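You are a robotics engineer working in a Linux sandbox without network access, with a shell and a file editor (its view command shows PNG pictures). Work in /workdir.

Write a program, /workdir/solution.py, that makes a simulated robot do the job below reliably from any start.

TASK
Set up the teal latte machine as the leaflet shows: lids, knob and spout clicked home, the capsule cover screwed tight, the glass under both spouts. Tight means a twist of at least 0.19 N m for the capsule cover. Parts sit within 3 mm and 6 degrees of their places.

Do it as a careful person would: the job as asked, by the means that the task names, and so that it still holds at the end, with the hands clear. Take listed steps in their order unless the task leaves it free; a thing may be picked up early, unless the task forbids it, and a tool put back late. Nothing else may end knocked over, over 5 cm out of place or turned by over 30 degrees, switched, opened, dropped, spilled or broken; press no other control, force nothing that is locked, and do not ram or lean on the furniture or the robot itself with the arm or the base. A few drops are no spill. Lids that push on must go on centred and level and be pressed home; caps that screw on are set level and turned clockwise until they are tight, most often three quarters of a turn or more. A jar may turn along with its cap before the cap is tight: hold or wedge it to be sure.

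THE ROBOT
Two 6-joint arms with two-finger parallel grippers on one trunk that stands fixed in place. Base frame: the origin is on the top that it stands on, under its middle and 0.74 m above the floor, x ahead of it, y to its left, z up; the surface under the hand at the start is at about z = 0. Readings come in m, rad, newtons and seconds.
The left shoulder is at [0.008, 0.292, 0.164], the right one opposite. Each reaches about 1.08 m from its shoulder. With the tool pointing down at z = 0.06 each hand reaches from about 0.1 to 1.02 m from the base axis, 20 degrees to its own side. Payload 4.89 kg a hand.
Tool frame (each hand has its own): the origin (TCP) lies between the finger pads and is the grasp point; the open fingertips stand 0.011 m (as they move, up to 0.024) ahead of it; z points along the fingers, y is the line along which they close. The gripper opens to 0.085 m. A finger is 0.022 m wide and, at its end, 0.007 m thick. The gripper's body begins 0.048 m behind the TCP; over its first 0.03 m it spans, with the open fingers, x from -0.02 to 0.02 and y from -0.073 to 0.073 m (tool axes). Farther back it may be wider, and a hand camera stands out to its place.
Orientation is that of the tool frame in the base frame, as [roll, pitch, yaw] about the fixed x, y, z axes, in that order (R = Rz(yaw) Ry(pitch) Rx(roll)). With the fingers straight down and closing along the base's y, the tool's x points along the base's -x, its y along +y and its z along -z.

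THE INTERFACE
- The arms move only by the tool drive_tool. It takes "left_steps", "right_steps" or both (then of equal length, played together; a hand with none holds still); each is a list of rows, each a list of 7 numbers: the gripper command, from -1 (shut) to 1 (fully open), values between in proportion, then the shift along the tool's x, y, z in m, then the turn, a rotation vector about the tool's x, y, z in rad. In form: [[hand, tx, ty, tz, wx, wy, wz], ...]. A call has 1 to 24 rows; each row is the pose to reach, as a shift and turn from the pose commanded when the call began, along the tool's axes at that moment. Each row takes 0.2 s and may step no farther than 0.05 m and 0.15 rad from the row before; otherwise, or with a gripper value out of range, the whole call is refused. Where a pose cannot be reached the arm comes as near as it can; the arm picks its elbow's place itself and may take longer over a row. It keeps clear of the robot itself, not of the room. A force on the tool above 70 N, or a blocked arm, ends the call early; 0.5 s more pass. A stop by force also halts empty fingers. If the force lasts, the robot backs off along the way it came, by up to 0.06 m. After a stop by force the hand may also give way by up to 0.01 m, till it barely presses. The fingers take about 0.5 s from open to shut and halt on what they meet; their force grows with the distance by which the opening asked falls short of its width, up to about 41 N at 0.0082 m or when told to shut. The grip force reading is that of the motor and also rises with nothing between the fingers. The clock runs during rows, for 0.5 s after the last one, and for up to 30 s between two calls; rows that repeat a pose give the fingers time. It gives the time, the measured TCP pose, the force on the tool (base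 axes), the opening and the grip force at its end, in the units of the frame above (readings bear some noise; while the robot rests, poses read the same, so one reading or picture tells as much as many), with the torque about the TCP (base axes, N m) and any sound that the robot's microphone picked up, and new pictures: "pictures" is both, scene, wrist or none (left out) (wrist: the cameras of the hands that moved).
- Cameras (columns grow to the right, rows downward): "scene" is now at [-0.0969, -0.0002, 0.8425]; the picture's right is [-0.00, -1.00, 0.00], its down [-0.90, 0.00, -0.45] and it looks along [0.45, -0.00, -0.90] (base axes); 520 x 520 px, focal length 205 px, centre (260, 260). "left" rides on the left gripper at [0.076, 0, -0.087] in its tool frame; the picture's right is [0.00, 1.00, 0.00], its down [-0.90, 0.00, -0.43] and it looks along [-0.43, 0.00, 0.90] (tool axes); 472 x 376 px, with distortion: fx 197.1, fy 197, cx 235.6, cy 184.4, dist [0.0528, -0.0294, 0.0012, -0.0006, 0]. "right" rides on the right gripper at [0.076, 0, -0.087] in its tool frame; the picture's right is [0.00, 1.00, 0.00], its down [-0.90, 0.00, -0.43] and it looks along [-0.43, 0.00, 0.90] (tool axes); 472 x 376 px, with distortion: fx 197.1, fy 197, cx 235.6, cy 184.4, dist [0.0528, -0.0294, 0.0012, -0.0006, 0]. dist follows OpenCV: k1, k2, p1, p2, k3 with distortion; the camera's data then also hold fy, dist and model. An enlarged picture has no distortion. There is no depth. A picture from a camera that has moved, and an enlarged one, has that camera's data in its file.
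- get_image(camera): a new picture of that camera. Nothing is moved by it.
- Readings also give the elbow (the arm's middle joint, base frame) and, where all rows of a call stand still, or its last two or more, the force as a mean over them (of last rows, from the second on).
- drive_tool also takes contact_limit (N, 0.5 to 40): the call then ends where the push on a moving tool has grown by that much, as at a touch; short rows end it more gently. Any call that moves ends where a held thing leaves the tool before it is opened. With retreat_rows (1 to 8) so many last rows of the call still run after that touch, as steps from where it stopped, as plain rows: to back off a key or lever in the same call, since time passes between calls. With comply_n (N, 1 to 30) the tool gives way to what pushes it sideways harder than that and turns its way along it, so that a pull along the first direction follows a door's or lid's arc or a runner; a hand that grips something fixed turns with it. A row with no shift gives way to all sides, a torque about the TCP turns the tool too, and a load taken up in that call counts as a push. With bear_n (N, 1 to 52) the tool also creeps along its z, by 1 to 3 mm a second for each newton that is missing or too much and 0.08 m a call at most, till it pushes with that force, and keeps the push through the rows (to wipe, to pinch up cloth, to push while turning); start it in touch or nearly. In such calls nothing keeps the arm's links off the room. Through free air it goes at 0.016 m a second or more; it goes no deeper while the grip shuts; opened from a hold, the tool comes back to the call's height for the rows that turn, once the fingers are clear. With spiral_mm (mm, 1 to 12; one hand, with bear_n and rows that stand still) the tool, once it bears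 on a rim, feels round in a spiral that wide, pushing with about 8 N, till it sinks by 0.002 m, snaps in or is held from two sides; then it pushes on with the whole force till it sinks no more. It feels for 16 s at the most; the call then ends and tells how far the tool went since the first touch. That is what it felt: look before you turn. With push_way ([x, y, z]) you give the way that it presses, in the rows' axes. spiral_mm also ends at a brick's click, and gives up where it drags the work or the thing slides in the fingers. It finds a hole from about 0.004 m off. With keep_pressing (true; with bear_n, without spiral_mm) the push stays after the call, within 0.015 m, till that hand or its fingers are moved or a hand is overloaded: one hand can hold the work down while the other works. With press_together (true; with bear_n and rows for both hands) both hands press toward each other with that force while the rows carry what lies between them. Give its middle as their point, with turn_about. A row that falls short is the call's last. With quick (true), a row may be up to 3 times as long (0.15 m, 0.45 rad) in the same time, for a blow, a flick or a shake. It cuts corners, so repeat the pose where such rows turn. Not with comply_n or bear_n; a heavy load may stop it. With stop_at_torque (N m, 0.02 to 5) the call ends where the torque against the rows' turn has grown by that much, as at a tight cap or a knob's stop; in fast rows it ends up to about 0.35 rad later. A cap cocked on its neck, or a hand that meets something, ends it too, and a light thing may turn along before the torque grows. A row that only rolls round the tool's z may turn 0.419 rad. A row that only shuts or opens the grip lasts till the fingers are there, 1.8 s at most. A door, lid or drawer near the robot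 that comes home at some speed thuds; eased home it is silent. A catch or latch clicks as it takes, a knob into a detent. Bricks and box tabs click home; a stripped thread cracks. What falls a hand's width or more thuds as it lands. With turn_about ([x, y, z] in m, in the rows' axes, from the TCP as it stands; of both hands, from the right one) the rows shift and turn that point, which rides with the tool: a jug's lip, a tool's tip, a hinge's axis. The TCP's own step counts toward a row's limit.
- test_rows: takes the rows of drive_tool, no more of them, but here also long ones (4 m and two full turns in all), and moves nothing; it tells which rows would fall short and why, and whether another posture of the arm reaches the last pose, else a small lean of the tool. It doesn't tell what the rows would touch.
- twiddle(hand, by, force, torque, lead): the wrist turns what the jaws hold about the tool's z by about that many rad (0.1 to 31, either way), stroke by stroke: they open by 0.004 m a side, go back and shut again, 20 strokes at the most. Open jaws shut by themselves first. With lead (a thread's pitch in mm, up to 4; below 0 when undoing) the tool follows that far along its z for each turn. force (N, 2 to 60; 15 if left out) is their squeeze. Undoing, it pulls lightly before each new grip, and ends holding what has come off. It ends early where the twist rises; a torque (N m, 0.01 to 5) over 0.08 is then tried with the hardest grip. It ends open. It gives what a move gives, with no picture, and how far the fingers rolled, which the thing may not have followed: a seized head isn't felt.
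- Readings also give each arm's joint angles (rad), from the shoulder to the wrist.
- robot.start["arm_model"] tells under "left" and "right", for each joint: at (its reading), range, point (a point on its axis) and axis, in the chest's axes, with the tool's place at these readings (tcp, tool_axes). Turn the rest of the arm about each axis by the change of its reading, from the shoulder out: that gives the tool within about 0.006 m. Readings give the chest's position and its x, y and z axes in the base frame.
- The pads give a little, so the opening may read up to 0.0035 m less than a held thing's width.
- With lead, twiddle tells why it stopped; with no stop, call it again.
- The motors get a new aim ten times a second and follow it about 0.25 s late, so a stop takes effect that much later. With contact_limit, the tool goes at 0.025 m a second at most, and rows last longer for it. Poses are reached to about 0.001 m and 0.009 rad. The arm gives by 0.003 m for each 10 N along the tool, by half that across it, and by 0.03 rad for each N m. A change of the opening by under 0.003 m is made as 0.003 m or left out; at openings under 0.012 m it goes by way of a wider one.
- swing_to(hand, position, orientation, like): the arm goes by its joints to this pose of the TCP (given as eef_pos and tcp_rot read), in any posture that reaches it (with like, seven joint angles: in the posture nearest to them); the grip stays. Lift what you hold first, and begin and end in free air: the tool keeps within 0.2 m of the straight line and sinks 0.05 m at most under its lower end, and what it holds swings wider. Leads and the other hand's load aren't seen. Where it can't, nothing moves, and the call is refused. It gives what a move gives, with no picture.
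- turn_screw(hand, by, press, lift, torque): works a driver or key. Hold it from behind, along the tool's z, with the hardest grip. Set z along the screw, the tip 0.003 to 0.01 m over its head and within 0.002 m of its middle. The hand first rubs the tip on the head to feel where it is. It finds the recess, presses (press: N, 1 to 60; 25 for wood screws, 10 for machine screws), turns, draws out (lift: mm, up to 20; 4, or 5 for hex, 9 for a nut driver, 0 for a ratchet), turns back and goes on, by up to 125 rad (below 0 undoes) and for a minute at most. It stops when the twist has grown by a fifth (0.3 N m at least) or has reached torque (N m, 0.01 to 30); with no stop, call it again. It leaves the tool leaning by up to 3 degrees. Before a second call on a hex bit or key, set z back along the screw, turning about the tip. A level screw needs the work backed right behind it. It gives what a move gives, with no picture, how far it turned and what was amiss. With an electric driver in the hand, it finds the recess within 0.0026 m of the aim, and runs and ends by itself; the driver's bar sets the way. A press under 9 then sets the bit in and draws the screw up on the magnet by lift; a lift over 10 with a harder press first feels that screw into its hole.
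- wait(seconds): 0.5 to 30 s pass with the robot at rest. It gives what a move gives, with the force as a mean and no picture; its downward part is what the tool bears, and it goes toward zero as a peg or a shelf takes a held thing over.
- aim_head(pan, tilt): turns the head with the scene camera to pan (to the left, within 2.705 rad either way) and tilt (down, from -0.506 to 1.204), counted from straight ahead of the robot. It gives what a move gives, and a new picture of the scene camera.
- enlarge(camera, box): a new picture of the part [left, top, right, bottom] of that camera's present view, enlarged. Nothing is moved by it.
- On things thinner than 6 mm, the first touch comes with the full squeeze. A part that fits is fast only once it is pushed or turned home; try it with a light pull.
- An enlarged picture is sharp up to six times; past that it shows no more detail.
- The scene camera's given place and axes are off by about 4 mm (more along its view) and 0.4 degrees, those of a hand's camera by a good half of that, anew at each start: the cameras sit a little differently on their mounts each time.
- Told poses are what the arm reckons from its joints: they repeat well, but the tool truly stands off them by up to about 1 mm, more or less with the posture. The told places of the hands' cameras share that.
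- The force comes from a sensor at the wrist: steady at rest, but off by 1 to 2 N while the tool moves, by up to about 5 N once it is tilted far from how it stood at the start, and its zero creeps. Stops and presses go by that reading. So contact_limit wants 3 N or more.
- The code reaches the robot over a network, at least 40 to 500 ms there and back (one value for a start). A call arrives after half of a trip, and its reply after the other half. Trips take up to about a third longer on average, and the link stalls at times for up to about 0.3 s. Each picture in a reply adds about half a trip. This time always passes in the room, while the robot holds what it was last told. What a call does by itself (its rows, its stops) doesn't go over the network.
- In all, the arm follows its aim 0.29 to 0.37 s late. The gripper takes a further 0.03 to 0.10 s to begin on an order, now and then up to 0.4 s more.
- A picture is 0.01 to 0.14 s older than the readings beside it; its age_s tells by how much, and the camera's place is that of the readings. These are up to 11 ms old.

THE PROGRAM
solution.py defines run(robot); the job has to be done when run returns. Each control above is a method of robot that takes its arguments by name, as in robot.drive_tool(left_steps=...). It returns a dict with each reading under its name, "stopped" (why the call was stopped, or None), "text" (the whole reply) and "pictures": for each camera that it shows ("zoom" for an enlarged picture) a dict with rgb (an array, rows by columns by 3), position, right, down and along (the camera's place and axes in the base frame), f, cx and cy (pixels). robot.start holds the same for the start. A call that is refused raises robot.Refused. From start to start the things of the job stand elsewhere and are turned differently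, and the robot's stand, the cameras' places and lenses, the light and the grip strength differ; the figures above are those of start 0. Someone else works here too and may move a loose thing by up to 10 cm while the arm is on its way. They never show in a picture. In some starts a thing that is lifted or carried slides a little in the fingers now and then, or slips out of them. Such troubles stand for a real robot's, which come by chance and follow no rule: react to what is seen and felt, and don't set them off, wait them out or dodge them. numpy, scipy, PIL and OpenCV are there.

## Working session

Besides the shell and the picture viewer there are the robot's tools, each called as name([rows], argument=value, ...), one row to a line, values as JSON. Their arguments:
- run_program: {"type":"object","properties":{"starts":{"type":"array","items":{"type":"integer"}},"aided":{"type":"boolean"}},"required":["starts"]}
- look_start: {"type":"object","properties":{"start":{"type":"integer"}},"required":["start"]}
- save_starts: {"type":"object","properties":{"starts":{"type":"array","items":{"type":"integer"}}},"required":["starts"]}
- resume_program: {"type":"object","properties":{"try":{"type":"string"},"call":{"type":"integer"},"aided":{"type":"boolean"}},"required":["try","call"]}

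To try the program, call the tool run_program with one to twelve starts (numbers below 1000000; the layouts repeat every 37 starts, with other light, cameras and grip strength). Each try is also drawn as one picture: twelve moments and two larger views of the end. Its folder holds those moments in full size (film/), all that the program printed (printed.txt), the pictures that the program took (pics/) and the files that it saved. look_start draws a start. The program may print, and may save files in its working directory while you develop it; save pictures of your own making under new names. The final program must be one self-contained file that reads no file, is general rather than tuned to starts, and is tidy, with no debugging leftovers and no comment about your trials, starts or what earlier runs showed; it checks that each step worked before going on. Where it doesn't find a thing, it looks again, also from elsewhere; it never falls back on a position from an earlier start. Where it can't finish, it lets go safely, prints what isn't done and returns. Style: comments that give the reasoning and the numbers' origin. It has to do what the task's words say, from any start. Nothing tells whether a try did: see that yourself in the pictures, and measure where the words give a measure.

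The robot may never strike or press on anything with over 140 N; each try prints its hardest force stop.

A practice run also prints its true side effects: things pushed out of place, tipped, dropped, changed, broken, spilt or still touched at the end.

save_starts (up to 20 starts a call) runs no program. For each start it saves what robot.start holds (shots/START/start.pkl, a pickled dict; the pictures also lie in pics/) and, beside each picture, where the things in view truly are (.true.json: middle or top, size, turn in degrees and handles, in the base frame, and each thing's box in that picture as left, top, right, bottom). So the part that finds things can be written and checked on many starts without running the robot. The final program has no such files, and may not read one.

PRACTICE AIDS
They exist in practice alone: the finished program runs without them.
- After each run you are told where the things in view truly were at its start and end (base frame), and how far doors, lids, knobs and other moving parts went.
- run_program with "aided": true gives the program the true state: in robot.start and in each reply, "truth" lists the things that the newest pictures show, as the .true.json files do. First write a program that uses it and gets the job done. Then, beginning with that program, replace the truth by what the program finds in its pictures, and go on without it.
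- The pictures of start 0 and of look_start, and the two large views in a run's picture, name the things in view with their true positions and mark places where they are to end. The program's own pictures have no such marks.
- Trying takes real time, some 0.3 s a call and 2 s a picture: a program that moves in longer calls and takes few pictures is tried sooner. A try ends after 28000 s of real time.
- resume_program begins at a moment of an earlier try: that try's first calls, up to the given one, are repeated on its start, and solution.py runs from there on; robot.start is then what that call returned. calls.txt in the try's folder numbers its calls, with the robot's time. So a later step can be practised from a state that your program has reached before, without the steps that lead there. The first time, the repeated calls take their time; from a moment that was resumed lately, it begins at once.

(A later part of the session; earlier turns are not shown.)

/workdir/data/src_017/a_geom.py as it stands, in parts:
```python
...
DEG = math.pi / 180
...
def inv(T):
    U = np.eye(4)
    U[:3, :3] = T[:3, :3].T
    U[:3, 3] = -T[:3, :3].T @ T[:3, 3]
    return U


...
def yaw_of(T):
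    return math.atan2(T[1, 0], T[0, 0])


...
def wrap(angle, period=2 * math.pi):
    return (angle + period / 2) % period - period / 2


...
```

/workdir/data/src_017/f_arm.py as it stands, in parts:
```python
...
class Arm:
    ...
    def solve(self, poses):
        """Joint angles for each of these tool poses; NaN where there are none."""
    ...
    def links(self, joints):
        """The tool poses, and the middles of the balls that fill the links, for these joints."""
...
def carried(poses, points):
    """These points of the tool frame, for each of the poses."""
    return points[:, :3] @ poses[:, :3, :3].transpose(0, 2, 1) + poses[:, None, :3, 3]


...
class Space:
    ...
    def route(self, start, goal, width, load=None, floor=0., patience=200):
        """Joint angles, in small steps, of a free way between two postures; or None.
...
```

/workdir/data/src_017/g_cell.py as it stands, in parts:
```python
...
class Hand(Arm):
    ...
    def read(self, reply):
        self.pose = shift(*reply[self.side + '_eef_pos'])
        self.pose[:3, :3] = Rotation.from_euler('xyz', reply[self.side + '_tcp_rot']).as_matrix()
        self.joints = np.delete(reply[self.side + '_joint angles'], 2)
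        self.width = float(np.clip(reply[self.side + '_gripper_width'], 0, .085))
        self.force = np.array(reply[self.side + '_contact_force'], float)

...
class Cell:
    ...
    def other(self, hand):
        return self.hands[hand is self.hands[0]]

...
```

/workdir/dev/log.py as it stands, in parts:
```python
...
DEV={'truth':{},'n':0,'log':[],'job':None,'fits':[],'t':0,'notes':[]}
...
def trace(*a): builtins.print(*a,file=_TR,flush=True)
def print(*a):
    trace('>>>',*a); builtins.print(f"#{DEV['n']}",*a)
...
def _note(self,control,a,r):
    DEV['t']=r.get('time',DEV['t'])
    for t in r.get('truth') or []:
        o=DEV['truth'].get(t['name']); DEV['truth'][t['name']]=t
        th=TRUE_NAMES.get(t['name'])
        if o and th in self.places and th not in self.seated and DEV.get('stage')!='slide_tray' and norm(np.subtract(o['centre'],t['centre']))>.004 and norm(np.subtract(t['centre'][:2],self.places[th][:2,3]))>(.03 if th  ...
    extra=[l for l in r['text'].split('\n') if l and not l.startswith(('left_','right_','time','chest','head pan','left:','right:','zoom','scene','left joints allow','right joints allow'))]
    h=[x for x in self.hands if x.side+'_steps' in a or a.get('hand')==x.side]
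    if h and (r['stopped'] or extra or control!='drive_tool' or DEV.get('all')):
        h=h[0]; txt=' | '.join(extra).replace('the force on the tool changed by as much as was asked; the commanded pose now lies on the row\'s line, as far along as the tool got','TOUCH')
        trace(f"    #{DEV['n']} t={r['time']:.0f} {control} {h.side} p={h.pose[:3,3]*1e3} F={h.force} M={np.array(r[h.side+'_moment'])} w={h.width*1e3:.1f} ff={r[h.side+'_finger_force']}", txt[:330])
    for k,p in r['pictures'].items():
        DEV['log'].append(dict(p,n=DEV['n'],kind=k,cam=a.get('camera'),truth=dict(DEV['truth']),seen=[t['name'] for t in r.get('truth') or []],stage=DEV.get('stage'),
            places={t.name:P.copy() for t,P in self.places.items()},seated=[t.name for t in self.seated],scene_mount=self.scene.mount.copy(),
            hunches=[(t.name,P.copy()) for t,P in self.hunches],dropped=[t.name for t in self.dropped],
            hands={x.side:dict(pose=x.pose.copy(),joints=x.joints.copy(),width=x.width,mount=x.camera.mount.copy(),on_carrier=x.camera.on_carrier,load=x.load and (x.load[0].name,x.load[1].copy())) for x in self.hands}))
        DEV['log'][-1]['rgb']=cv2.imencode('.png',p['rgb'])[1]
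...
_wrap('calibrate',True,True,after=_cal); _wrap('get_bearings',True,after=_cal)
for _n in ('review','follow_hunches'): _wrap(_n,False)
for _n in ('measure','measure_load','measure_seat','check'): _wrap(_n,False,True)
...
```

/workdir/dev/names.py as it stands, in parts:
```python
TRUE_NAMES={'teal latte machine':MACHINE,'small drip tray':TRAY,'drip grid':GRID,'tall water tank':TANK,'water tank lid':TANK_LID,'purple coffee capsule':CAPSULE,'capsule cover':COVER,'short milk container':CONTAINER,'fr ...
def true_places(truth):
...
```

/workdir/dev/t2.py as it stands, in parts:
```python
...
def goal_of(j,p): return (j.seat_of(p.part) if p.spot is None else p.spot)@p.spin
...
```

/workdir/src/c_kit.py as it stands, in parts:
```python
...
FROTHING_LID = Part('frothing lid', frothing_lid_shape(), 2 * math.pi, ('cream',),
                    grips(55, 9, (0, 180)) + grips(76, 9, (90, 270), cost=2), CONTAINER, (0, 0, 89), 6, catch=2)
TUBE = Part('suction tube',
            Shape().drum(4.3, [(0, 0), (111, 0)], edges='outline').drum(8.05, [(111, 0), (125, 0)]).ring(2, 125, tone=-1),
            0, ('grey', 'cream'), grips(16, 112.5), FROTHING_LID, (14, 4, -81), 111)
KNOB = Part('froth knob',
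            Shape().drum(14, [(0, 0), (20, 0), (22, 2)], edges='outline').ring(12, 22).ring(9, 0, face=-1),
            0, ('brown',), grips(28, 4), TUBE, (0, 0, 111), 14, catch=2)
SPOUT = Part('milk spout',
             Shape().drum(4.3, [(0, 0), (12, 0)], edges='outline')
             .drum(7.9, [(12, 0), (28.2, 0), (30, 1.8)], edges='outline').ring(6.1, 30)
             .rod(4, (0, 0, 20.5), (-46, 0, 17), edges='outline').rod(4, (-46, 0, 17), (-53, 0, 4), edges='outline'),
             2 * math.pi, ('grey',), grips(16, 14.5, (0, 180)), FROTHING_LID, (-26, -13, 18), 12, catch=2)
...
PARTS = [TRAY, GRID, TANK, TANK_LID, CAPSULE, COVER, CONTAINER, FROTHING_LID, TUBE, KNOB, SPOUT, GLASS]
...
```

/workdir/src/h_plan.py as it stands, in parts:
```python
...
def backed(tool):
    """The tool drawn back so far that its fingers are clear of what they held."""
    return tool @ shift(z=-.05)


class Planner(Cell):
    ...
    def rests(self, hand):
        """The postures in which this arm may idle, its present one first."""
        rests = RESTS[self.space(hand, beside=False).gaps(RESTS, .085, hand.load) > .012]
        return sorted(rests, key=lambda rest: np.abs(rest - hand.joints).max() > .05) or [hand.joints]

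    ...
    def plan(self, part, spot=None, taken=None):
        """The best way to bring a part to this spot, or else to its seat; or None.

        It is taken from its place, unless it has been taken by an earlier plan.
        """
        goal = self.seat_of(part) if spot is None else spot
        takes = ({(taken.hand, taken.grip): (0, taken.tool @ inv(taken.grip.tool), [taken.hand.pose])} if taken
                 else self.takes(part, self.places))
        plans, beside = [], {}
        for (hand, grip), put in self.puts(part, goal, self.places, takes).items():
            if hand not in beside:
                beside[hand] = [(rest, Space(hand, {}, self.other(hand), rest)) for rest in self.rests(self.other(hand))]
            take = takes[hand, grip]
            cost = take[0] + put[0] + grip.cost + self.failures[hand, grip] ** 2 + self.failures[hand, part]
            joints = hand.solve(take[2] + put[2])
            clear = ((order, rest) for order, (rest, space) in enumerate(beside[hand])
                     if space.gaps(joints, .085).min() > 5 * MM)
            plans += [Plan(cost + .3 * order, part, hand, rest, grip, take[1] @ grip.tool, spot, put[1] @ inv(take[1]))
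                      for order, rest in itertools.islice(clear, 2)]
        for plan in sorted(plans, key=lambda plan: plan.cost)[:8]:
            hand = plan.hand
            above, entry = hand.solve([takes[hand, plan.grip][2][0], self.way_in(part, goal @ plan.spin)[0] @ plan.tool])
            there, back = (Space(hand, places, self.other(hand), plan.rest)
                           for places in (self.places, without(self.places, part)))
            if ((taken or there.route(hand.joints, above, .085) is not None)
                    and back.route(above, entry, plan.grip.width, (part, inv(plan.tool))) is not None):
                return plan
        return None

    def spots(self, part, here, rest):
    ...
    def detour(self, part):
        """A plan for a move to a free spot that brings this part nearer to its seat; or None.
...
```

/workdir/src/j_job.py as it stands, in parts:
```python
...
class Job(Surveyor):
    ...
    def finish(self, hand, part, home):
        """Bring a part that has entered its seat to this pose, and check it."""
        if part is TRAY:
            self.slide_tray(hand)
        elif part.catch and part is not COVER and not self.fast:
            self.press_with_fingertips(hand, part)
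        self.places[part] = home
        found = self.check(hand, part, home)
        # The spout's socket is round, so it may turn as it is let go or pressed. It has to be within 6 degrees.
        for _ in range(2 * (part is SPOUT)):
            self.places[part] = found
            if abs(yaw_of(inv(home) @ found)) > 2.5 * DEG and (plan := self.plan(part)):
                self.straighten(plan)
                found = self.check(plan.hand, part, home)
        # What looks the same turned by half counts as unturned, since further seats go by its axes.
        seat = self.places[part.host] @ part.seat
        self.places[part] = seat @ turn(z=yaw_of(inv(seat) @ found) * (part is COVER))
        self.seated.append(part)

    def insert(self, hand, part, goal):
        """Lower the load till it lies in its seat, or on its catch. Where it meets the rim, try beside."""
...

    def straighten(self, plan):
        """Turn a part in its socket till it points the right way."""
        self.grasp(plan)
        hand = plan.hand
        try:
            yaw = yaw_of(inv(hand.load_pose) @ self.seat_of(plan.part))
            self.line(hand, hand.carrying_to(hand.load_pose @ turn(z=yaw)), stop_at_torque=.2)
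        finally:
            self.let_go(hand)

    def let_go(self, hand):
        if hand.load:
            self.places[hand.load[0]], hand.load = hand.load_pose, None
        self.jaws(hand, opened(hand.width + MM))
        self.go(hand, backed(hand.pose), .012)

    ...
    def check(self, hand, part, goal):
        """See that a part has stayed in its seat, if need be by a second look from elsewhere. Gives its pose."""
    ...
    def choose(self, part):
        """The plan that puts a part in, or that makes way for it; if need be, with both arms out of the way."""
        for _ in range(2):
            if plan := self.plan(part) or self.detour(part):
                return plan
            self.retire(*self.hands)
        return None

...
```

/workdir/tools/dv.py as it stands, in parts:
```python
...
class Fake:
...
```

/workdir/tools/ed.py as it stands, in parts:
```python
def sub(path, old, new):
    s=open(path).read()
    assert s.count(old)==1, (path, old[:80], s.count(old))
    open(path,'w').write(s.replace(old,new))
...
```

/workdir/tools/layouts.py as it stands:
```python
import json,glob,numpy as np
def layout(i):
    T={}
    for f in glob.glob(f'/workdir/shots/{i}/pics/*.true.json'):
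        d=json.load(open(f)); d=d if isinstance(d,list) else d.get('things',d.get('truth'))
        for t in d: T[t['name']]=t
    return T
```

```bash
cd /workdir && for r in 014_start74 018_start222 019_start229 020_start229; do echo "=== $r"; n=$(grep -n "== put milk spout" runs/$r/trace.txt | tail -1 | cut -d: -f1); tail -n +$n runs/$r/trace.txt | grep -v "^final\|review" | head -26 | cut -c1-170; done
```

```text
=== 014_start74
#698 t=1394 == put milk spout [left cost 2.9 tilt 0 w 16]
    #699 t=1399 drive_tool left p=[ 310.4 -124.6  205.6] F=[-0.7  0.5  0.3] M=[-0.11 -0.06  0.02] w=16.0 ff=37.8 stops so far: 1, the hardest at 73 N
    #700 measure_load milk spout met 0.47 moved [ 0.27 -2.09 -2.09] [ 0.03  0.58 -0.12] vs truth [ 0.23 -0.54 -3.05] -5.3
    #701 measure_seat frothing lid met 0.88 moved [1.33 2.23 0.04] [-0.01 -0.02 -0.11] vs truth [1.14 1.13 0.55] -0.2
    #701 measure_seat frothing lid socket met 0.97 moved [ 0.15 -0.07  0.  ] [-0.  0. -0.] vs truth [1.29 1.06 0.55] -0.2
    #702 t=1403 drive_tool left p=[ 311.9 -120.4  175.4] F=[-0.6  0.2  0.8] M=[-0.06 -0.07  0.02] w=16.0 ff=38.4 stops so far: 1, the hardest at 73 N
    #703 t=1404 drive_tool left p=[ 311.9 -120.4  175.5] F=[-0.3  0.   0.7] M=[-0.03 -0.04  0.03] w=16.0 ff=37.9 stops so far: 1, the hardest at 73 N
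    #704 t=1406 drive_tool left p=[ 311.9 -119.5  175.4] F=[-1.   0.3  0.6] M=[-0.06 -0.14  0.01] w=16.0 ff=37.8 stops so far: 1, the hardest at 73 N
    #705 t=1407 drive_tool left p=[ 311.9 -119.7  176.2] F=[-0.4  0.4  0.3] M=[-0.07 -0.02  0.01] w=16.0 ff=38.4 stops so far: 1, the hardest at 73 N
    #706 t=1409 drive_tool left p=[ 311.8 -120.6  175. ] F=[-0.4  0.8  0.5] M=[-0.13 -0.05  0.02] w=16.0 ff=37.6 stops so far: 1, the hardest at 73 N
    #707 t=1411 drive_tool left p=[ 312.  -120.3  169.3] F=[0.2 0.1 1.2] M=[-0.06  0.03  0.04] w=16.0 ff=37.9 stops so far: 1, the hardest at 73 N | stopped in row 9 (lef
    #708 measure_load milk spout met 0.50 moved [ 0.12 -0.03  0.03] [ 0.03  0.01 -0.14] vs truth [ 0.9  -0.93 -3.28] -5.6
    #709 t=1414 drive_tool left p=[ 311.9 -120.1  175.3] F=[-0.4  0.2  0.4] M=[-0.06 -0.04  0.01] w=16.0 ff=37.8 stops so far: 1, the hardest at 73 N
    #710 t=1415 drive_tool left p=[ 312.  -119.8  176.4] F=[-0.5  0.3 -0.6] M=[-0.06 -0.06  0.01] w=16.0 ff=37.7 stops so far: 1, the hardest at 73 N
    #711 t=1417 drive_tool left p=[ 311.8 -120.2  175.1] F=[-0.7  0.8  0.3] M=[-0.13 -0.08  0.02] w=16.0 ff=37.4 stops so far: 1, the hardest at 73 N
    #712 t=1419 drive_tool left p=[ 311.9 -119.9  169.3] F=[-0.4  0.6  1.5] M=[-0.13 -0.03  0.03] w=16.0 ff=38.0 stops so far: 1, the hardest at 73 N | stopped in row 9 (
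    #713 measure_load milk spout met 0.47 moved [-0.04  0.    0.01] [ 0.    0.01 -0.01] vs truth [ 0.78 -1.53 -3.27] -5.2
    #714 t=1422 drive_tool left p=[ 312.  -120.1  175.7] F=[-1.   0.4 -0.2] M=[-0.08 -0.11  0.02] w=16.0 ff=37.5 stops so far: 1, the hardest at 73 N
    #715 t=1423 drive_tool left p=[ 313.  -120.   175.7] F=[-1.1  0.8  0.4] M=[-0.14 -0.15  0.03] w=16.0 ff=37.3 stops so far: 1, the hardest at 73 N
    #716 t=1425 drive_tool left p=[ 312.1 -120.1  175.7] F=[-0.7  0.6 -0.1] M=[-0.1  -0.1   0.02] w=16.0 ff=37.8 stops so far: 1, the hardest at 73 N
    #717 t=1426 drive_tool left p=[ 313.1 -120.2  175.3] F=[-0.2  0.5 -0.1] M=[-0.09  0.    0.02] w=16.0 ff=37.7 stops so far: 1, the hardest at 73 N
    #718 t=1428 drive_tool left p=[ 312.1 -120.2  175.4] F=[-0.3  0.6  0.4] M=[-0.1  -0.02  0.02] w=16.0 ff=38.3 stops so far: 1, the hardest at 73 N
    #719 t=1429 drive_tool left p=[ 313.2 -120.2  175.4] F=[-0.5  1.   0.1] M=[-0.16 -0.05  0.02] w=16.0 ff=37.7 stops so far: 1, the hardest at 73 N
    #720 t=1432 drive_tool left p=[ 312.7 -119.7  169.3] F=[-0.5  0.3  1.6] M=[-0.11 -0.06  0.03] w=16.0 ff=38.3 stops so far: 1, the hardest at 73 N | stopped in row 9 (
    #721 measure_load milk spout met 0.49 moved [ 0.   -0.   -0.01] [ 0.    0.01 -0.01] vs truth [ 0.55 -1.45 -3.67] -5.1
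    #722 t=1434 drive_tool left p=[ 312.9 -119.8  175.3] F=[-0.5  0.3  0.1] M=[-0.05 -0.07  0.02] w=16.0 ff=37.7 stops so far: 1, the hardest at 73 N
=== 018_start222
#338 t=588 == put milk spout [right cost 1.8 tilt 0 w 16]
    #341 measure_load milk spout met 0.82 moved [0.07 0.05 0.04] [-0.01  0.02  0.09] vs truth [-0.3  -1.55  1.53] 0.1
    #342 whole met 0.81 x [ 0.62  0.21 -0.84  0.07  0.12  0.02]
    #342 measure_seat frothing lid met 0.94 moved [-0.02 -0.01  0.  ] [ 0.    0.   -0.05] vs truth [ 0.19 -0.53  0.18] -0.1
    #348 t=614 drive_tool right p=[ 311.2 -125.5  161.6] F=[0.  0.  1.8] M=[ 0.02 -0.05  0.  ] w=16.0 ff=42.0 stopped in row 13 (right hand): TOUCH
    milk spout: load - goal [-0.16  0.4   3.12] F=[0.  0.  1.8]
    #349 t=616 drive_tool right p=[ 311.5 -125.4  161.5] F=[-0.7 -0.9  8.8] M=[0.04 0.04 0.  ] w=16.0 ff=42.1 
    #350 t=618 drive_tool right p=[ 311.7 -125.1  161.3] F=[-2.4 -2.2 16.8] M=[0.06 0.01 0.  ] w=16.0 ff=41.6 
    #351 t=620 drive_tool right p=[ 311.5 -125.   161.2] F=[-1.6 -2.1 24. ] M=[-0.05  0.15  0.  ] w=16.0 ff=41.8 
    #352 t=622 drive_tool right p=[ 311.6 -125.3  161.6] F=[-0.2 -0.7  4. ] M=[-0.01  0.04  0.  ] w=16.0 ff=42.3 
#354 t=626 == finish right milk spout 
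#354 t=626 == press_with_fingertips right milk spout
    #358 t=634 drive_tool right p=[ 311.  -126.   174.3] F=[0.4 0.1 1.4] M=[-0.08  0.05 -0.01] w=0.0 ff=38.9 stopped in row 8 (right hand): TOUCH
    #359 t=636 drive_tool right p=[ 311.1 -125.8  174. ] F=[-0.5 -0.7  8.9] M=[-0.09  0.06  0.  ] w=0.0 ff=37.9 
    #360 t=638 drive_tool right p=[ 311.4 -125.5  173.9] F=[-1.9 -1.6 16.2] M=[-0.07  0.08  0.  ] w=0.0 ff=38.3 
    #361 t=639 drive_tool right p=[ 311.2 -125.6  173.6] F=[-1.6 -1.7 23.8] M=[-0.07  0.14  0.  ] w=0.0 ff=37.9 
    #362 t=641 drive_tool right p=[ 310.9 -125.4  172.7] F=[-3.1 -2.4 26.8] M=[-0.11  0.14  0.  ] w=0.0 ff=38.7 heard: snap
    #363 t=644 drive_tool right p=[ 310.8 -125.7  173.1] F=[-0.2 -0.8  3.8] M=[-0.04  0.05  0.  ] w=0.0 ff=38.2 
#366 t=647 == go_and_see right milk spout  
    #368 check milk spout met 0.85 moved [-1.64  1.32  1.01] [-4.46  1.75 -4.26] vs truth [-2.22  0.39  1.22] -0.4
    #368 check milk spout met 0.91 moved [0.75 0.85 1.1 ] [ 0.97 -1.01 -3.82] vs truth [ 0.17 -0.08  1.31] 0.1
#368 t=654 == wind_up
#368 t=654 == back_off
#368 t=654 == back_off
>>> Not fitted: []
=== 019_start229
#325 t=506 == put milk spout [right cost 3.4 tilt 50 w 8]
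    #329 measure_load milk spout met 0.45 moved [-0.02 -0.02  0.03] [ 0. -0. -0.] vs truth [-1.16  0.05 -4.65] 3.4
    #330 whole met 0.54 x [ 0.5  -0.94 -0.14  0.01 -0.06  0.44]
    #330 measure_seat frothing lid met 0.52 moved [ 0.28 -0.37 -0.04] [ 0.01 -0.   -0.06] vs truth [-0.8  -1.69  0.63] 0.9
OFFSET
    #331 t=526 drive_tool right p=[308.8   6.6 144.2] F=[ 2.2 -1.4  2.4] M=[-0.11  0.32  0.21] w=8.0 ff=45.1 
    #332 t=527 drive_tool right p=[309.    7.3 144.2] F=[ 2.4 -1.7  2.7] M=[-0.1   0.35  0.24] w=8.0 ff=45.2 
    #333 t=529 drive_tool right p=[309.    7.4 144.2] F=[ 2.1 -1.9  2.6] M=[-0.09  0.32  0.27] w=8.0 ff=44.8 
    #334 t=530 drive_tool right p=[308.8   6.3 143.9] F=[ 2.3 -1.5  2.2] M=[-0.09  0.28  0.22] w=8.0 ff=45.2 
    #335 t=532 drive_tool right p=[308.9   7.3 144. ] F=[ 2.1 -1.   2.1] M=[-0.11  0.25  0.15] w=8.0 ff=44.8 
    #336 t=534 drive_tool right p=[308.7   7.4 136.5] F=[ 3.  -1.2  2.4] M=[-0.11  0.32  0.23] w=8.0 ff=44.7 stopped in row 9 (right hand): TOUCH
    #337 measure_load milk spout met 0.71 moved [8.68 0.35 8.08] [-0.25 -6.31  2.82] vs truth [7.26 0.38 1.41] 6.8
    #338 t=536 drive_tool right p=[308.8   6.7 136.8] F=[ 2.4 -1.3  2.3] M=[-0.12  0.28  0.19] w=8.0 ff=45.0 
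    #339 t=538 drive_tool right p=[302.2   7.4 141.2] F=[ 3.5 -0.5  4.5] M=[-0.19  0.24  0.26] w=8.0 ff=44.9 
    #340 t=539 drive_tool right p=[302.3   7.3 141.6] F=[ 2.5 -0.8  3.8] M=[-0.22  0.14  0.13] w=8.0 ff=45.2 
    #341 t=540 drive_tool right p=[303.6   8.  141.8] F=[ 2.2 -0.7  3.1] M=[-0.15  0.25  0.18] w=8.0 ff=45.3 
    #342 t=542 drive_tool right p=[302.6   7.9 141.5] F=[ 2.8 -0.3  5.5] M=[-0.27  0.29  0.11] w=8.0 ff=44.5 
    #343 t=543 drive_tool right p=[301.5   7.6 141.4] F=[2.9 0.  5.8] M=[-0.24  0.28  0.23] w=8.0 ff=44.4 
    #344 t=546 drive_tool right p=[302.3   7.3 130.4] F=[ 2.9 -1.7  3. ] M=[-0.15  0.28  0.21] w=8.0 ff=44.6 stopped in row 10 (right hand): TOUCH
    milk spout: load - goal [-0.08 -0.17  3.97] F=[ 2.9 -1.7  3. ]
#346 t=550 == finish right milk spout 
#346 t=550 == press_with_fingertips right milk spout
    #350 t=561 drive_tool right p=[327.3 -42.8 174.1] F=[0.1 0.8 1.2] M=[-0.16  0.01  0.03] w=0.0 ff=35.3 stopped in row 9 (right hand): TOUCH
    #351 t=563 drive_tool right p=[327.5 -42.6 173.9] F=[-0.6 -0.1  8. ] M=[-0.19  0.07  0.04] w=0.0 ff=34.9 
    #352 t=564 drive_tool right p=[327.8 -42.5 173.7] F=[-0.9 -0.9 16.1] M=[-0.19  0.17  0.02] w=0.0 ff=34.9 
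    #353 t=566 drive_tool right p=[328.1 -42.3 173.6] F=[-2.8 -1.7 23.4] M=[-0.18  0.04  0.01] w=0.0 ff=35.3 
=== 020_start229
#278 t=453 == put milk spout [right cost 3.4 tilt -46 w 8]
    #283 measure_load milk spout met 0.71 moved [0.17 0.09 0.12] [ 0.    0.   -0.03] vs truth [-0.33 -0.38 -0.09] -1.4
    #284 whole met 0.63 x [ 0.63 -0.34  0.83 -0.14 -0.23 -0.28]
    #284 measure_seat frothing lid met 0.86 moved [-0.01  0.06  0.22] [ 0.02 -0.    0.23] vs truth [-0.51 -1.39  2.  ] 0.5
    #290 t=487 drive_tool right p=[302.8   3.6 143.5] F=[ 2.8 -0.4  2.4] M=[-0.17  0.37  0.15] w=8.0 ff=44.7 stopped in row 7 (right hand): TOUCH
    #291 measure_load milk spout met 0.74 moved [-0.97 -0.37  2.57] [-0.65 -1.41 -0.16] vs truth [-1.83 -0.6   2.01] -1.9
    #298 t=500 drive_tool right p=[302.9   3.5 132.2] F=[ 2.5 -1.   2.7] M=[-0.16  0.32  0.24] w=8.0 ff=44.8 stopped in row 15 (right hand): TOUCH
    milk spout: load - goal [-0.34  0.03 -0.22] F=[ 2.5 -1.   2.7]
#300 t=504 == finish right milk spout 
#300 t=504 == press_with_fingertips right milk spout
    #304 t=514 drive_tool right p=[328.2 -41.9 174.2] F=[-0.2  0.8  1.4] M=[-0.15 -0.02  0.03] w=0.0 ff=34.7 stopped in row 9 (right hand): TOUCH
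    #305 t=516 drive_tool right p=[327.9 -41.6 174. ] F=[-0.4  0.1  7.7] M=[-0.15 -0.04  0.04] w=0.0 ff=34.3 
    #306 t=518 drive_tool right p=[328.3 -41.7 173.9] F=[-1.1  0.6 15.8] M=[-0.15  0.05  0.04] w=0.0 ff=34.7 
    #307 t=520 drive_tool right p=[328.2 -41.7 173.7] F=[-0.7  0.4 22.4] M=[-0.15  0.01  0.03] w=0.0 ff=34.8 
    #308 t=522 drive_tool right p=[328.  -41.8 172.5] F=[-1.1 -0.8 25.7] M=[-0.14  0.11  0.02] w=0.0 ff=34.8 heard: snap
    #309 t=524 drive_tool right p=[327.8 -42.  172.8] F=[0.5 1.  4.2] M=[-0.22 -0.04  0.02] w=0.0 ff=35.4 
    #312 check milk spout met 0.72 moved [-0.03  1.27 -0.16] [-0.22  0.37  1.69] vs truth [-0.53 -0.17  1.76] 0.2
#312 t=527 == wind_up
#312 t=527 == back_off
#312 t=527 == back_off
>>> Not fitted: []
```

```bash
cd /workdir && python3 - <<'E'
import glob,re
for f in sorted(glob.glob('runs/0[012]*_start*/trace.txt')):
    L=open(f).read().split('\n')
    for i,l in enumerate(L):
        if 'left the tool' in l and 'drive_tool' in l:
            # previous stage
            st=[x for x in L[:i] if re.search(r'== (take|put|set_down|SPILL|hand_on)',x)]
            st=st[-1] if st else ''
            if 'SPILL' in st: continue
            nx=[x for x in L[i:i+200] if 'identify' in x]
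            m=re.search(r'== (\w+) ([a-z ]+)',st)
            name=m[2].strip() if m else ''
            nx=[x for x in nx if '-> ' in x and any(w in x.split('->')[1] for w in name.split()[-1:])]
            p=re.search(r'p=\[(.*?)\]',l)[1]
            print(f[5:18],m[1] if m else '',name[:16].ljust(16),' '.join(p.split()),re.search(r'row (\d+)',l)[1],'thud' if 'thud' in l else '', '|',re.sub(r'\s+',' ',nx[0].split('->')[1])[:90] if nx else '')
E
```

```text
013_start74/t put tank lid         464.3 208.5 185.1 13 thud |  0.70 tank lid [467.14 237.27 0.94] lean 0 vs truth [0.14 2.27 0.94] -0.5
013_start74/t set_down right            337.1 142.5 224. 19 thud | 
013_start84/t put tank lid         506.3 302.6 272.5 11 thud |  0.33 tank lid [509.22 338.1 0.27] lean 0 vs truth [-11.78 -14.9 0.27] -0.6
014_start74/t put capsule          409.8 -60.8 220.4 1  |  0.51 capsule [397.62 -66.31 174.8 ] lean 0 vs truth [-0.38 0.69 -0.2 ] 0.0
014_start80/t put tank lid         477. 435.9 187. 6  |  0.75 tank lid [495.25 463.77 0.4 ] lean 0 vs truth [ 0.25 -0.23 0.4 ] -0.1
014_start81/t put frothing lid     459.4 -288.2 122.5 5  |  0.33 frothing lid [ 462.41 -297.3 -0.61] lean 0 vs truth [-1.59 18.7 -0.61] 89.8
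014_start82/t put froth knob       395.1 -243.6 168.7 10 thud |  0.00 froth knob [ 395.23 -241.07 0. ] lean 0 vs truth [-21.77 82.93 0. ] 0.0
015_start111/ take milk container   465.8 -388.9 139.8 9  |  0.65 milk container [ 473.06 -380.74 0. ] lean 0 vs truth [0.06 0.26 0. ] -0.2
016_start149/ take capsule cover    468. 460.2 43.9 2  |  0.43 capsule cover [482.42 437.62 46. ] lean 180 vs truth [-1.58 3.62 58. ] 4.1
016_start151/ set_down right            469.6 -232.5 77.2 8  | 
016_start151/ take milk spout       182.1 -95.9 27.7 1  |  0.37 milk spout [ 195.62 -176.16 7.96] lean 90 vs truth [ 15.62 8.84 -22.04] -179.5
016_start151/ take milk spout       164.1 -115.2 26. 2  |  0.37 milk spout [ 173.4 -186.3 7.96] lean 90 vs truth [ 15.57 6.81 -22.04] -179.7
016_start151/ set_down right            153.2 -189.9 57. 13  | 
016_start151/ put milk spout       270.6 -25.5 189. 6 thud |  0.65 milk spout [209.44 33.96 7.96] lean 90 vs truth [ 4.41 15.73 -22.04] -1.2
016_start151/ put milk spout       203.9 -104.1 58.5 1  |  0.13 milk spout [ 135.05 -119.35 11.7 ] lean 98 vs truth [ 45.08 -16.12 -18.3 ] -78.1
016_start153/ set_down left             364.8 440.8 70.6 6  | 
016_start153/ take drip tray        360.7 425. 116.6 9  |  0.79 drip tray [378.2 473.59 24. ] lean 180 vs truth [ 1.2 0.59 24. ] 0.1
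016_start153/ take drip tray        378.5 460.7 113.1 7  | 
016_start155/ take drip tray        206.2 295.6 69.1 7  |  0.74 drip tray [170.69 297.92 24. ] lean 180 vs truth [ 0.69 -0.08 24. ] 0.3
016_start155/ set_down left             360.7 400.5 92.5 5  | 
016_start155/ set_down right            84.4 -135.8 257.9 24 thud | 
016_start156/ take frothing lid     363.9 -417.6 75. 7  |  0.80 frothing lid [ 364.54 -421.94 0. ] lean 0 vs truth [-0.46 0.06 0. ] -0.4
016_start156/ put frothing lid     368.2 -400.3 118.7 4  |  0.80 frothing lid [ 356.51 -404.69 0. ] lean 0 vs truth [0.51 0.31 0. ] 0.1
016_start156/ take frothing lid     357.4 -401. 68.4 5  |  0.80 frothing lid [ 354.45 -409.94 0. ] lean 0 vs truth [0.45 0.06 0. ] -0.1
016_start157/ set_down left             336.1 316.6 99.3 7  | 
017_start191/ take capsule cover    151.7 83. 91.5 9  |  0.59 capsule cover [146.7 91.27 0. ] lean 0 vs truth [-2.3 0.27 0. ] -0.9
017_start193/ put drip tray        464.4 -401.7 193. 6  |  0.69 drip tray [ 468.15 -397.14 0. ] lean 0 vs truth [ 0.15 -0.14 0. ] -0.1
017_start193/ put drip tray        124.2 -35.4 138.2 4  |  0.65 drip tray [136.47 -34.64 0. ] lean 0 vs truth [0.47 0.36 0. ] 0.1
017_start194/ put milk container   488.8 -361.9 214.3 4  |  0.24 milk container [ 561.26 -336.22 37.5 ] lean 90 vs truth [73.26 97.78 37.5 ] 90.0
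020_start232/ take milk container   130.6 -82.3 137.8 8  |  0.68 milk container [130.78 -80.48 0. ] lean 0 vs truth [ 0.78 -0.48 0. ] -0.4
020_start232/ put milk container   134.8 -80.5 264.1 6 thud |  0.23 milk container [199.52 -79.79 37.5 ] lean 90 vs truth [-17.48 7.21 38.5 ] 0.3
```

```bash
cd /workdir && cp -r src data/src_020 && python3 - <<'E'
import sys; sys.path.insert(0,'tools')
from ed import sub, span
p='src/j_job.py'
sub(p,'''        # The spout's socket is round, so it may turn as it is let go or pressed. It has to be within 6 degrees.
        for _ in range(2 * (part is SPOUT)):
            self.places[part] = found
            if abs(yaw_of(inv(home) @ found)) > 2.5 * DEG and (plan := self.plan(part)):
                self.straighten(plan)
                found = self.check(plan.hand, part, home)
''','')
s=open(p).read()
a=s.index('    def straighten(self, plan):'); b=s.index('    def let_go(self, hand):')
s=s[:a]+s[b:]
open(p,'w').write(s)
p='src/h_plan.py'
sub(p,'''        for plan in sorted(plans, key=lambda plan: plan.cost)[:8]:
            hand = plan.hand
''','''        feasible = []
        for plan in sorted(plans, key=lambda plan: plan.cost)[:8]:
            hand = plan.hand
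''')
sub(p,'''            if ((taken or there.route(hand.joints, above, .085) is not None)
                    and back.route(above, entry, plan.grip.width, (part, inv(plan.tool))) is not None):
                return plan
        return None
''','''            way = back.route(above, entry, plan.grip.width, (part, inv(plan.tool)))
            if way is not None and (taken or there.route(hand.joints, above, .085) is not None):
                # A load that slips from high up may land anyhow, so 0.1 m of height count like 15 degrees of tilt.
                heights = carried(hand.links(way)[0], inv(plan.tool)[None, :3, 3])[..., 2]
                feasible.append(plan._replace(cost=plan.cost + 10 * heights.max()))
            if len(feasible) > 3:
                break
        return min(feasible, key=lambda plan: plan.cost, default=None)
''')
s=open('dev/log.py').read()
s=s.replace('''    extra=[l for l''','''    if DEV.get('stage') in ('press','let_go','press_with_fingertips') and TUBE in self.seated and KNOB in self.seated and SPOUT not in self.seated:
        tp=true_places(DEV['truth'].values())
        if SPOUT in tp and FROTHING_LID in tp: trace(f"    #{DEV['n']} spoutyaw {DEV['stage']} {wrap(yaw_of(tp[SPOUT])-yaw_of(tp[FROTHING_LID]))/DEG:.0f}", 'fresh' if any(TRUE_NAMES.get(t['name']) is SPOUT for t in r.get('truth') or []) else 'stale')
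    extra=[l for l''',1)
s=s.replace("for _n in ('review','follow_hunches')","for _n in ('review','follow_hunches','let_go')")
open('dev/log.py','w').write(s)
E
python3 tools/build.py names log; cat dev/t50.py | head -40; ls dev tools shots
```

```text
built 2502 lines
__name__='x'
exec(open('/workdir/dev/t2.py').read())
def drop(j,part,rest,r):
    a,b=j.places[part][:2,3],j.places[MACHINE][:2,3]
    for _ in range(1000):
        xy=a+(b-a)*r.uniform(0,1)+r.normal(0,.04,2)
        T=standing(*xy,r.uniform(0,6.28))@rest
        if clearance(apply(T,part.shape.hull),without(j.places,part,BENCH)).min()>.004 and xy[0]>.1: return T
names=sys.argv[2].split(','); N=int(sys.argv[1])
for part in PARTS:
  if not any(n in part.name for n in names): continue
  for k,(rest,_) in enumerate(part.falls):
    res=[]
    if round(lean_of(rest)/DEG) in (75,98) or (len(sys.argv)>3 and lean_of(rest)<2): continue
    for seed in range(N):
        r=np.random.default_rng(seed*100+k); i=(seed*5+k)%12
        j=Job(Fake(i)); j.places.update(true_places(layout(i).values()))
        if part not in j.places: j.places[part]=standing(.3,.3,0)
        for q in PARTS[:PARTS.index(part)]: j.places[q]=j.places[q.host]@q.seat; j.seated.append(q)
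        for h in j.hands: h.joints=j.rests(h)[0]
        j.places[part]=T0=drop(j,part,rest,r); j.dropped.add(part); t=time.time(); notes=[]
        gap=clearance(apply(T0,part.shape.hull),without(j.places,part,BENCH)).min()
        for _ in range(7):
            p=j.plan(part) or j.detour(part)
            if not p: notes.append('NONE'); break
            G=goal_of(j,p); j.other(p.hand).joints=p.rest; p.hand.joints=p.hand.solve(backed(G@p.tool))[0]; j.places[p.part]={75:standing(*G[:2,3],yaw_of(G)),98:standing(*G[:2,3],yaw_of(G)+r.uniform(0,6))@SPOUT.falls[r.integers(2)][0]}.get(round(lean_of(G)/DEG),G)
            if p.spot is None: notes.append('seat'); break
            notes.append(f'{lean_of(G)/DEG:.0f}' if p.part is part else p.part.name)
        else: notes.append('LOOP')
        res.append(f"{'>'.join(notes)}({gap*1e3:.0f}mm {time.time()-t:.0f}s)")
    print(f'{part.name:14s} fall {k} lean {lean_of(rest)/DEG:.0f}:',*res,flush=True)
dev:
aided.py
cases.py
cases1.py
cases2.py
e1.py
e2.py
e3.py
e4.py
log.py
m1.py
m2.py
m3.py
m4.py
m5.py
m6.py
mkatt.py
names.py
only_survey.py
sabo.py
t1.py
t10.py
t11.py
t12.py
t13.py
t14.py
t15.py
t16.py
t17.py
t18.py
t19.py
t2.py
t20.py
t21.py
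t22.py
t23.py
t24.py
t25.py
t26.py
t27.py
t28.py
t29.py
t3.py
t30.py
t31.py
t32.py
t33.py
t34.py
t35.py
t36.py
t4.py
t40.py
t41.py
t5.py
t50.py
t51.py
t52.py
t53.py
t54.py
t55.py
t56.py
t57.py
t58.py
t59.py
t6.py
t60.py
t61.py
t7.py
t70.py
t71.py
t72.py
t73.py
t74.py
t75.py
t76.py
t77.py
t78.py
t79.py
t8.py
t80.py
t81.py
t82.py
t83.py
t84.py
t85.py
t86.py
t87.py
t88.py
t89.py
t9.py
t90.py
t91.py
t92.py
t93.py
t94.py
xlib.py

shots:
0
1
10
11
2
3
4
5
6
7
8
9

tools:
build.py
dims.py
dv.py
ed.py
layouts.py
mets.py
mont.py
showlog.py
tri.py
```

```bash
cd /workdir && cat dev/t2.py; cat > dev/t95.py <<'E'
__name__='x'
exec(open('/workdir/dev/t2.py').read())
for i in map(int,sys.argv[1:]):
    j=Job(Fake(i)); j.places.update(true_places(layout(i).values()))
    for h in j.hands: h.joints=j.rests(h)[0]
    out=[]
    for part in PARTS:
        if part not in j.places: out.append(f'{part.name}: unknown'); j.places[part]=j.places[part.host]@part.seat; j.seated.append(part); continue
        for _ in range(5):
            t=time.time(); p=j.choose(part) if False else (j.plan(part) or j.detour(part))
            if not p: out.append(part.name+' NONE'); break
            G=goal_of(j,p); j.other(p.hand).joints=p.rest; p.hand.joints=p.hand.solve(backed(G@p.tool))[0]; j.places[p.part]=G
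            out.append(f"{p.part.name.split()[-1]}{'*' if p.spot is not None else ''} {p.hand.side[0]} {p.cost:.1f} t{p.grip.tilt:.0f} {time.time()-t:.1f}s")
            if p.spot is None: break
        j.places[part]=j.places[part.host]@part.seat; j.seated.append(part)
    print(i,' | '.join(out),flush=True)
E
timeout 550 python3 dev/t95.py 0 1 2 3 4 5 6 7 8 9 10 11
```

```text
exec(open('/workdir/tools/dv.py').read())
from layouts import layout
import time
def goal_of(j,p): return (j.seat_of(p.part) if p.spot is None else p.spot)@p.spin
def show(j,part,p,t,tag=''):
    G=goal_of(j,p); T=G@p.tool; m=inv(j.places[MACHINE])@T
    print(f'  {tag}{part.name:15s} cost {p.cost:5.1f} {p.hand.side:5s} rest {p.rest[0]/DEG:4.0f},{p.rest[1]:.1f} tilt {math.asin(T[2,0])/-DEG:4.0f} w {p.grip.width*1e3:.0f} cam dir {yaw_of(m)/DEG:5.0f} goal {G[:2,3]*1e3} t {time.time()-t:.1f}')
def play(j,quiet=False):
    notes=[]
    for h in j.hands: h.joints=j.rests(h)[0]
    for part in PARTS:
        for _ in range(6):
            if part not in j.places: break
            t=time.time(); p=j.plan(part) or j.detour(part)
            if not p: notes.append('NONE '+part.name); break
            moved=p.part; G=goal_of(j,p)
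            if not quiet or p.cost>9: show(j,moved,p,t,'* ' if p.spot is not None else '')
            j.other(p.hand).joints=p.rest; p.hand.joints=p.hand.solve(raised(backed(G@p.tool),0))[0]
            j.places[moved]=G
            if p.spot is None: break
            notes.append(f'{moved.name} for {part.name}')
        else: notes.append('LOOP '+part.name)
        j.places[part]=j.places[part.host]@part.seat; j.seated.append(part)
    return notes
if __name__=='__main__':
  for i in map(int,sys.argv[2:]):
    j=Job(Fake(i)); j.places.update(true_places(layout(i).values()))
    print('layout',i,[len(j.rests(h)) for h in j.hands], 'start gaps',[j.space(h).gaps(h.joints,.085)*1e3 for h in j.hands])
    t0=time.time(); print(play(j,sys.argv[1]=='q'),f'{time.time()-t0:.0f} s',flush=True)
0 tray l 8.7 t24 0.6s | grid l 6.3 t26 10.9s | tank l 3.6 t0 2.9s | lid r 4.2 t0 1.3s | capsule: unknown | cover r 4.6 t0 2.2s | container r 3.2 t15 0.7s | lid r 4.1 t0 0.8s | tube r 3.3 t0 0.7s | knob l 6.0 t15 1.5s | spout l 4.6 t0 0.7s | glass r 3.7 t60 6.5s
1 tray l 6.5 t12 1.0s | grid r 8.7 t26 0.7s | tank l 2.9 t0 0.4s | lid l 3.1 t0 0.9s | capsule r 3.6 t0 1.0s | cover r 5.5 t0 0.9s | container r 6.1 t30 0.9s | lid l 3.8 t0 1.0s | tube r 2.8 t0 0.7s | knob r 5.4 t0 2.7s | spout r 4.8 t0 0.7s | glass l 5.4 t45 1.5s
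2 tray* r 12.1 t30 3.6s | tray r 5.7 t12 1.1s | grid r 4.4 t26 0.9s | tank r 3.5 t0 1.9s | lid r 5.2 t0 2.0s | capsule r 3.6 t0 0.9s | cover r 6.1 t0 3.9s | container r 3.5 t15 0.7s | lid l 6.4 t0 4.4s | tube r 2.9 t0 0.6s | knob r 4.8 t0 0.6s | spout l 4.8 t0 0.7s | glass l 5.2 t52 1.2s
3 tray l 6.9 t12 1.0s | grid r 8.8 t26 0.8s | tank l 2.2 t0 1.3s | lid l 3.9 t0 0.8s | capsule l 5.4 t15 0.8s | cover r 5.3 t0 2.4s | container r 4.7 t15 1.0s | lid r 3.1 t0 1.2s | tube r 2.8 t0 0.7s | knob r 4.0 t0 0.8s | spout r 4.5 t0 0.7s | glass l 7.7 t60 13.9s
4 tray l 7.0 t12 1.3s | grid* l 6.3 t0 2.7s | grid r 7.2 t26 6.6s | tank l 4.3 t15 1.5s | lid* l 6.1 t30 1.3s | lid l 3.9 t0 1.0s | capsule r 3.8 t0 1.1s | cover r 4.5 t0 0.8s | container r 4.0 t15 0.9s | lid r 3.6 t0 1.6s | tube r 2.9 t0 0.7s | knob r 4.6 t0 0.9s | spout r 4.5 t0 0.6s | glass: unknown
5 tray l 6.6 t12 1.0s | grid r 5.5 t26 0.7s | tank l 3.2 t0 0.6s | lid l 4.3 t0 0.8s | capsule l 4.6 t15 2.5s | cover r 8.4 t0 3.0s | container r 2.8 t15 1.4s | lid l 3.4 t0 1.6s | tube r 2.7 t0 0.6s | knob r 4.4 t0 1.8s | spout r 4.7 t0 0.7s | glass: unknown
6 glass* l 4.9 t52 8.8s | tray r 6.1 t12 8.4s | grid r 7.4 t26 0.6s | tank l 1.9 t0 0.4s | lid l 3.0 t0 0.7s | capsule l 3.7 t0 1.0s | cover l 4.5 t0 0.7s | container r 3.2 t15 1.1s | lid l 4.1 t0 0.9s | tube r 2.7 t0 0.6s | knob r 4.5 t0 0.6s | spout r 4.4 t0 0.7s | glass r 7.0 t45 3.2s
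7 tray r 5.6 t12 3.3s | grid l 4.5 t26 1.1s | tank l 3.5 t0 1.7s | lid r 3.5 t0 2.5s | capsule r 3.4 t0 1.0s | cover r 3.9 t0 1.3s | container r 4.0 t15 4.2s | lid r 3.4 t0 0.8s | tube r 2.9 t0 1.0s | knob r 5.7 t15 0.6s | spout l 4.5 t0 0.6s | glass l 5.3 t52 12.6s
8 tray* r 8.2 t0 9.8s | tray r 10.5 t24 4.9s | grid l 7.2 t26 13.1s | tank l 2.2 t0 1.3s | lid l 4.2 t0 4.7s | capsule l 4.0 t0 3.3s | cover* r 5.7 t20 4.3s | cover r 5.0 t0 1.1s | container r 4.7 t15 0.8s | lid l 4.3 t0 0.7s | tube r 4.1 t15 0.7s | knob r 5.8 t15 0.9s | spout l 6.0 t0 2.9s | glass l 10.6 t38 8.7s
9 tray r 4.8 t12 0.7s | grid r 4.2 t26 0.7s | tank l 2.3 t0 0.5s | lid l 3.1 t0 0.8s | capsule r 3.5 t0 1.6s | cover r 4.8 t0 0.8s | container r 4.0 t15 0.8s | lid r 4.0 t0 0.8s | tube r 3.4 t0 0.7s | knob r 5.5 t15 0.7s | spout l 4.6 t0 0.6s | glass l 5.2 t60 2.7s
10 tray r 7.4 t12 8.7s | grid r 5.9 t26 2.5s | tank l 3.0 t0 1.2s | lid l 3.8 t0 0.9s | capsule r 5.0 t15 2.2s | cover r 4.6 t0 1.6s | container r 4.0 t15 1.0s | lid r 3.2 t0 0.7s | tube r 4.1 t15 0.7s | knob l 5.1 t0 2.4s | spout l 4.9 t0 0.7s | glass l 5.9 t60 6.4s
11 cover* l 3.0 t0 3.4s | tray l 6.8 t12 1.2s | drip grid: unknown | tank l 2.2 t0 0.5s | tank lid: unknown | capsule r 3.4 t0 1.0s | cover l 5.4 t0 0.8s | container r 3.9 t15 0.6s | lid r 3.1 t0 0.8s | tube r 2.7 t0 0.6s | knob r 4.5 t0 0.7s | spout r 4.2 t0 0.6s | glass l 7.8 t60 2.7s
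```

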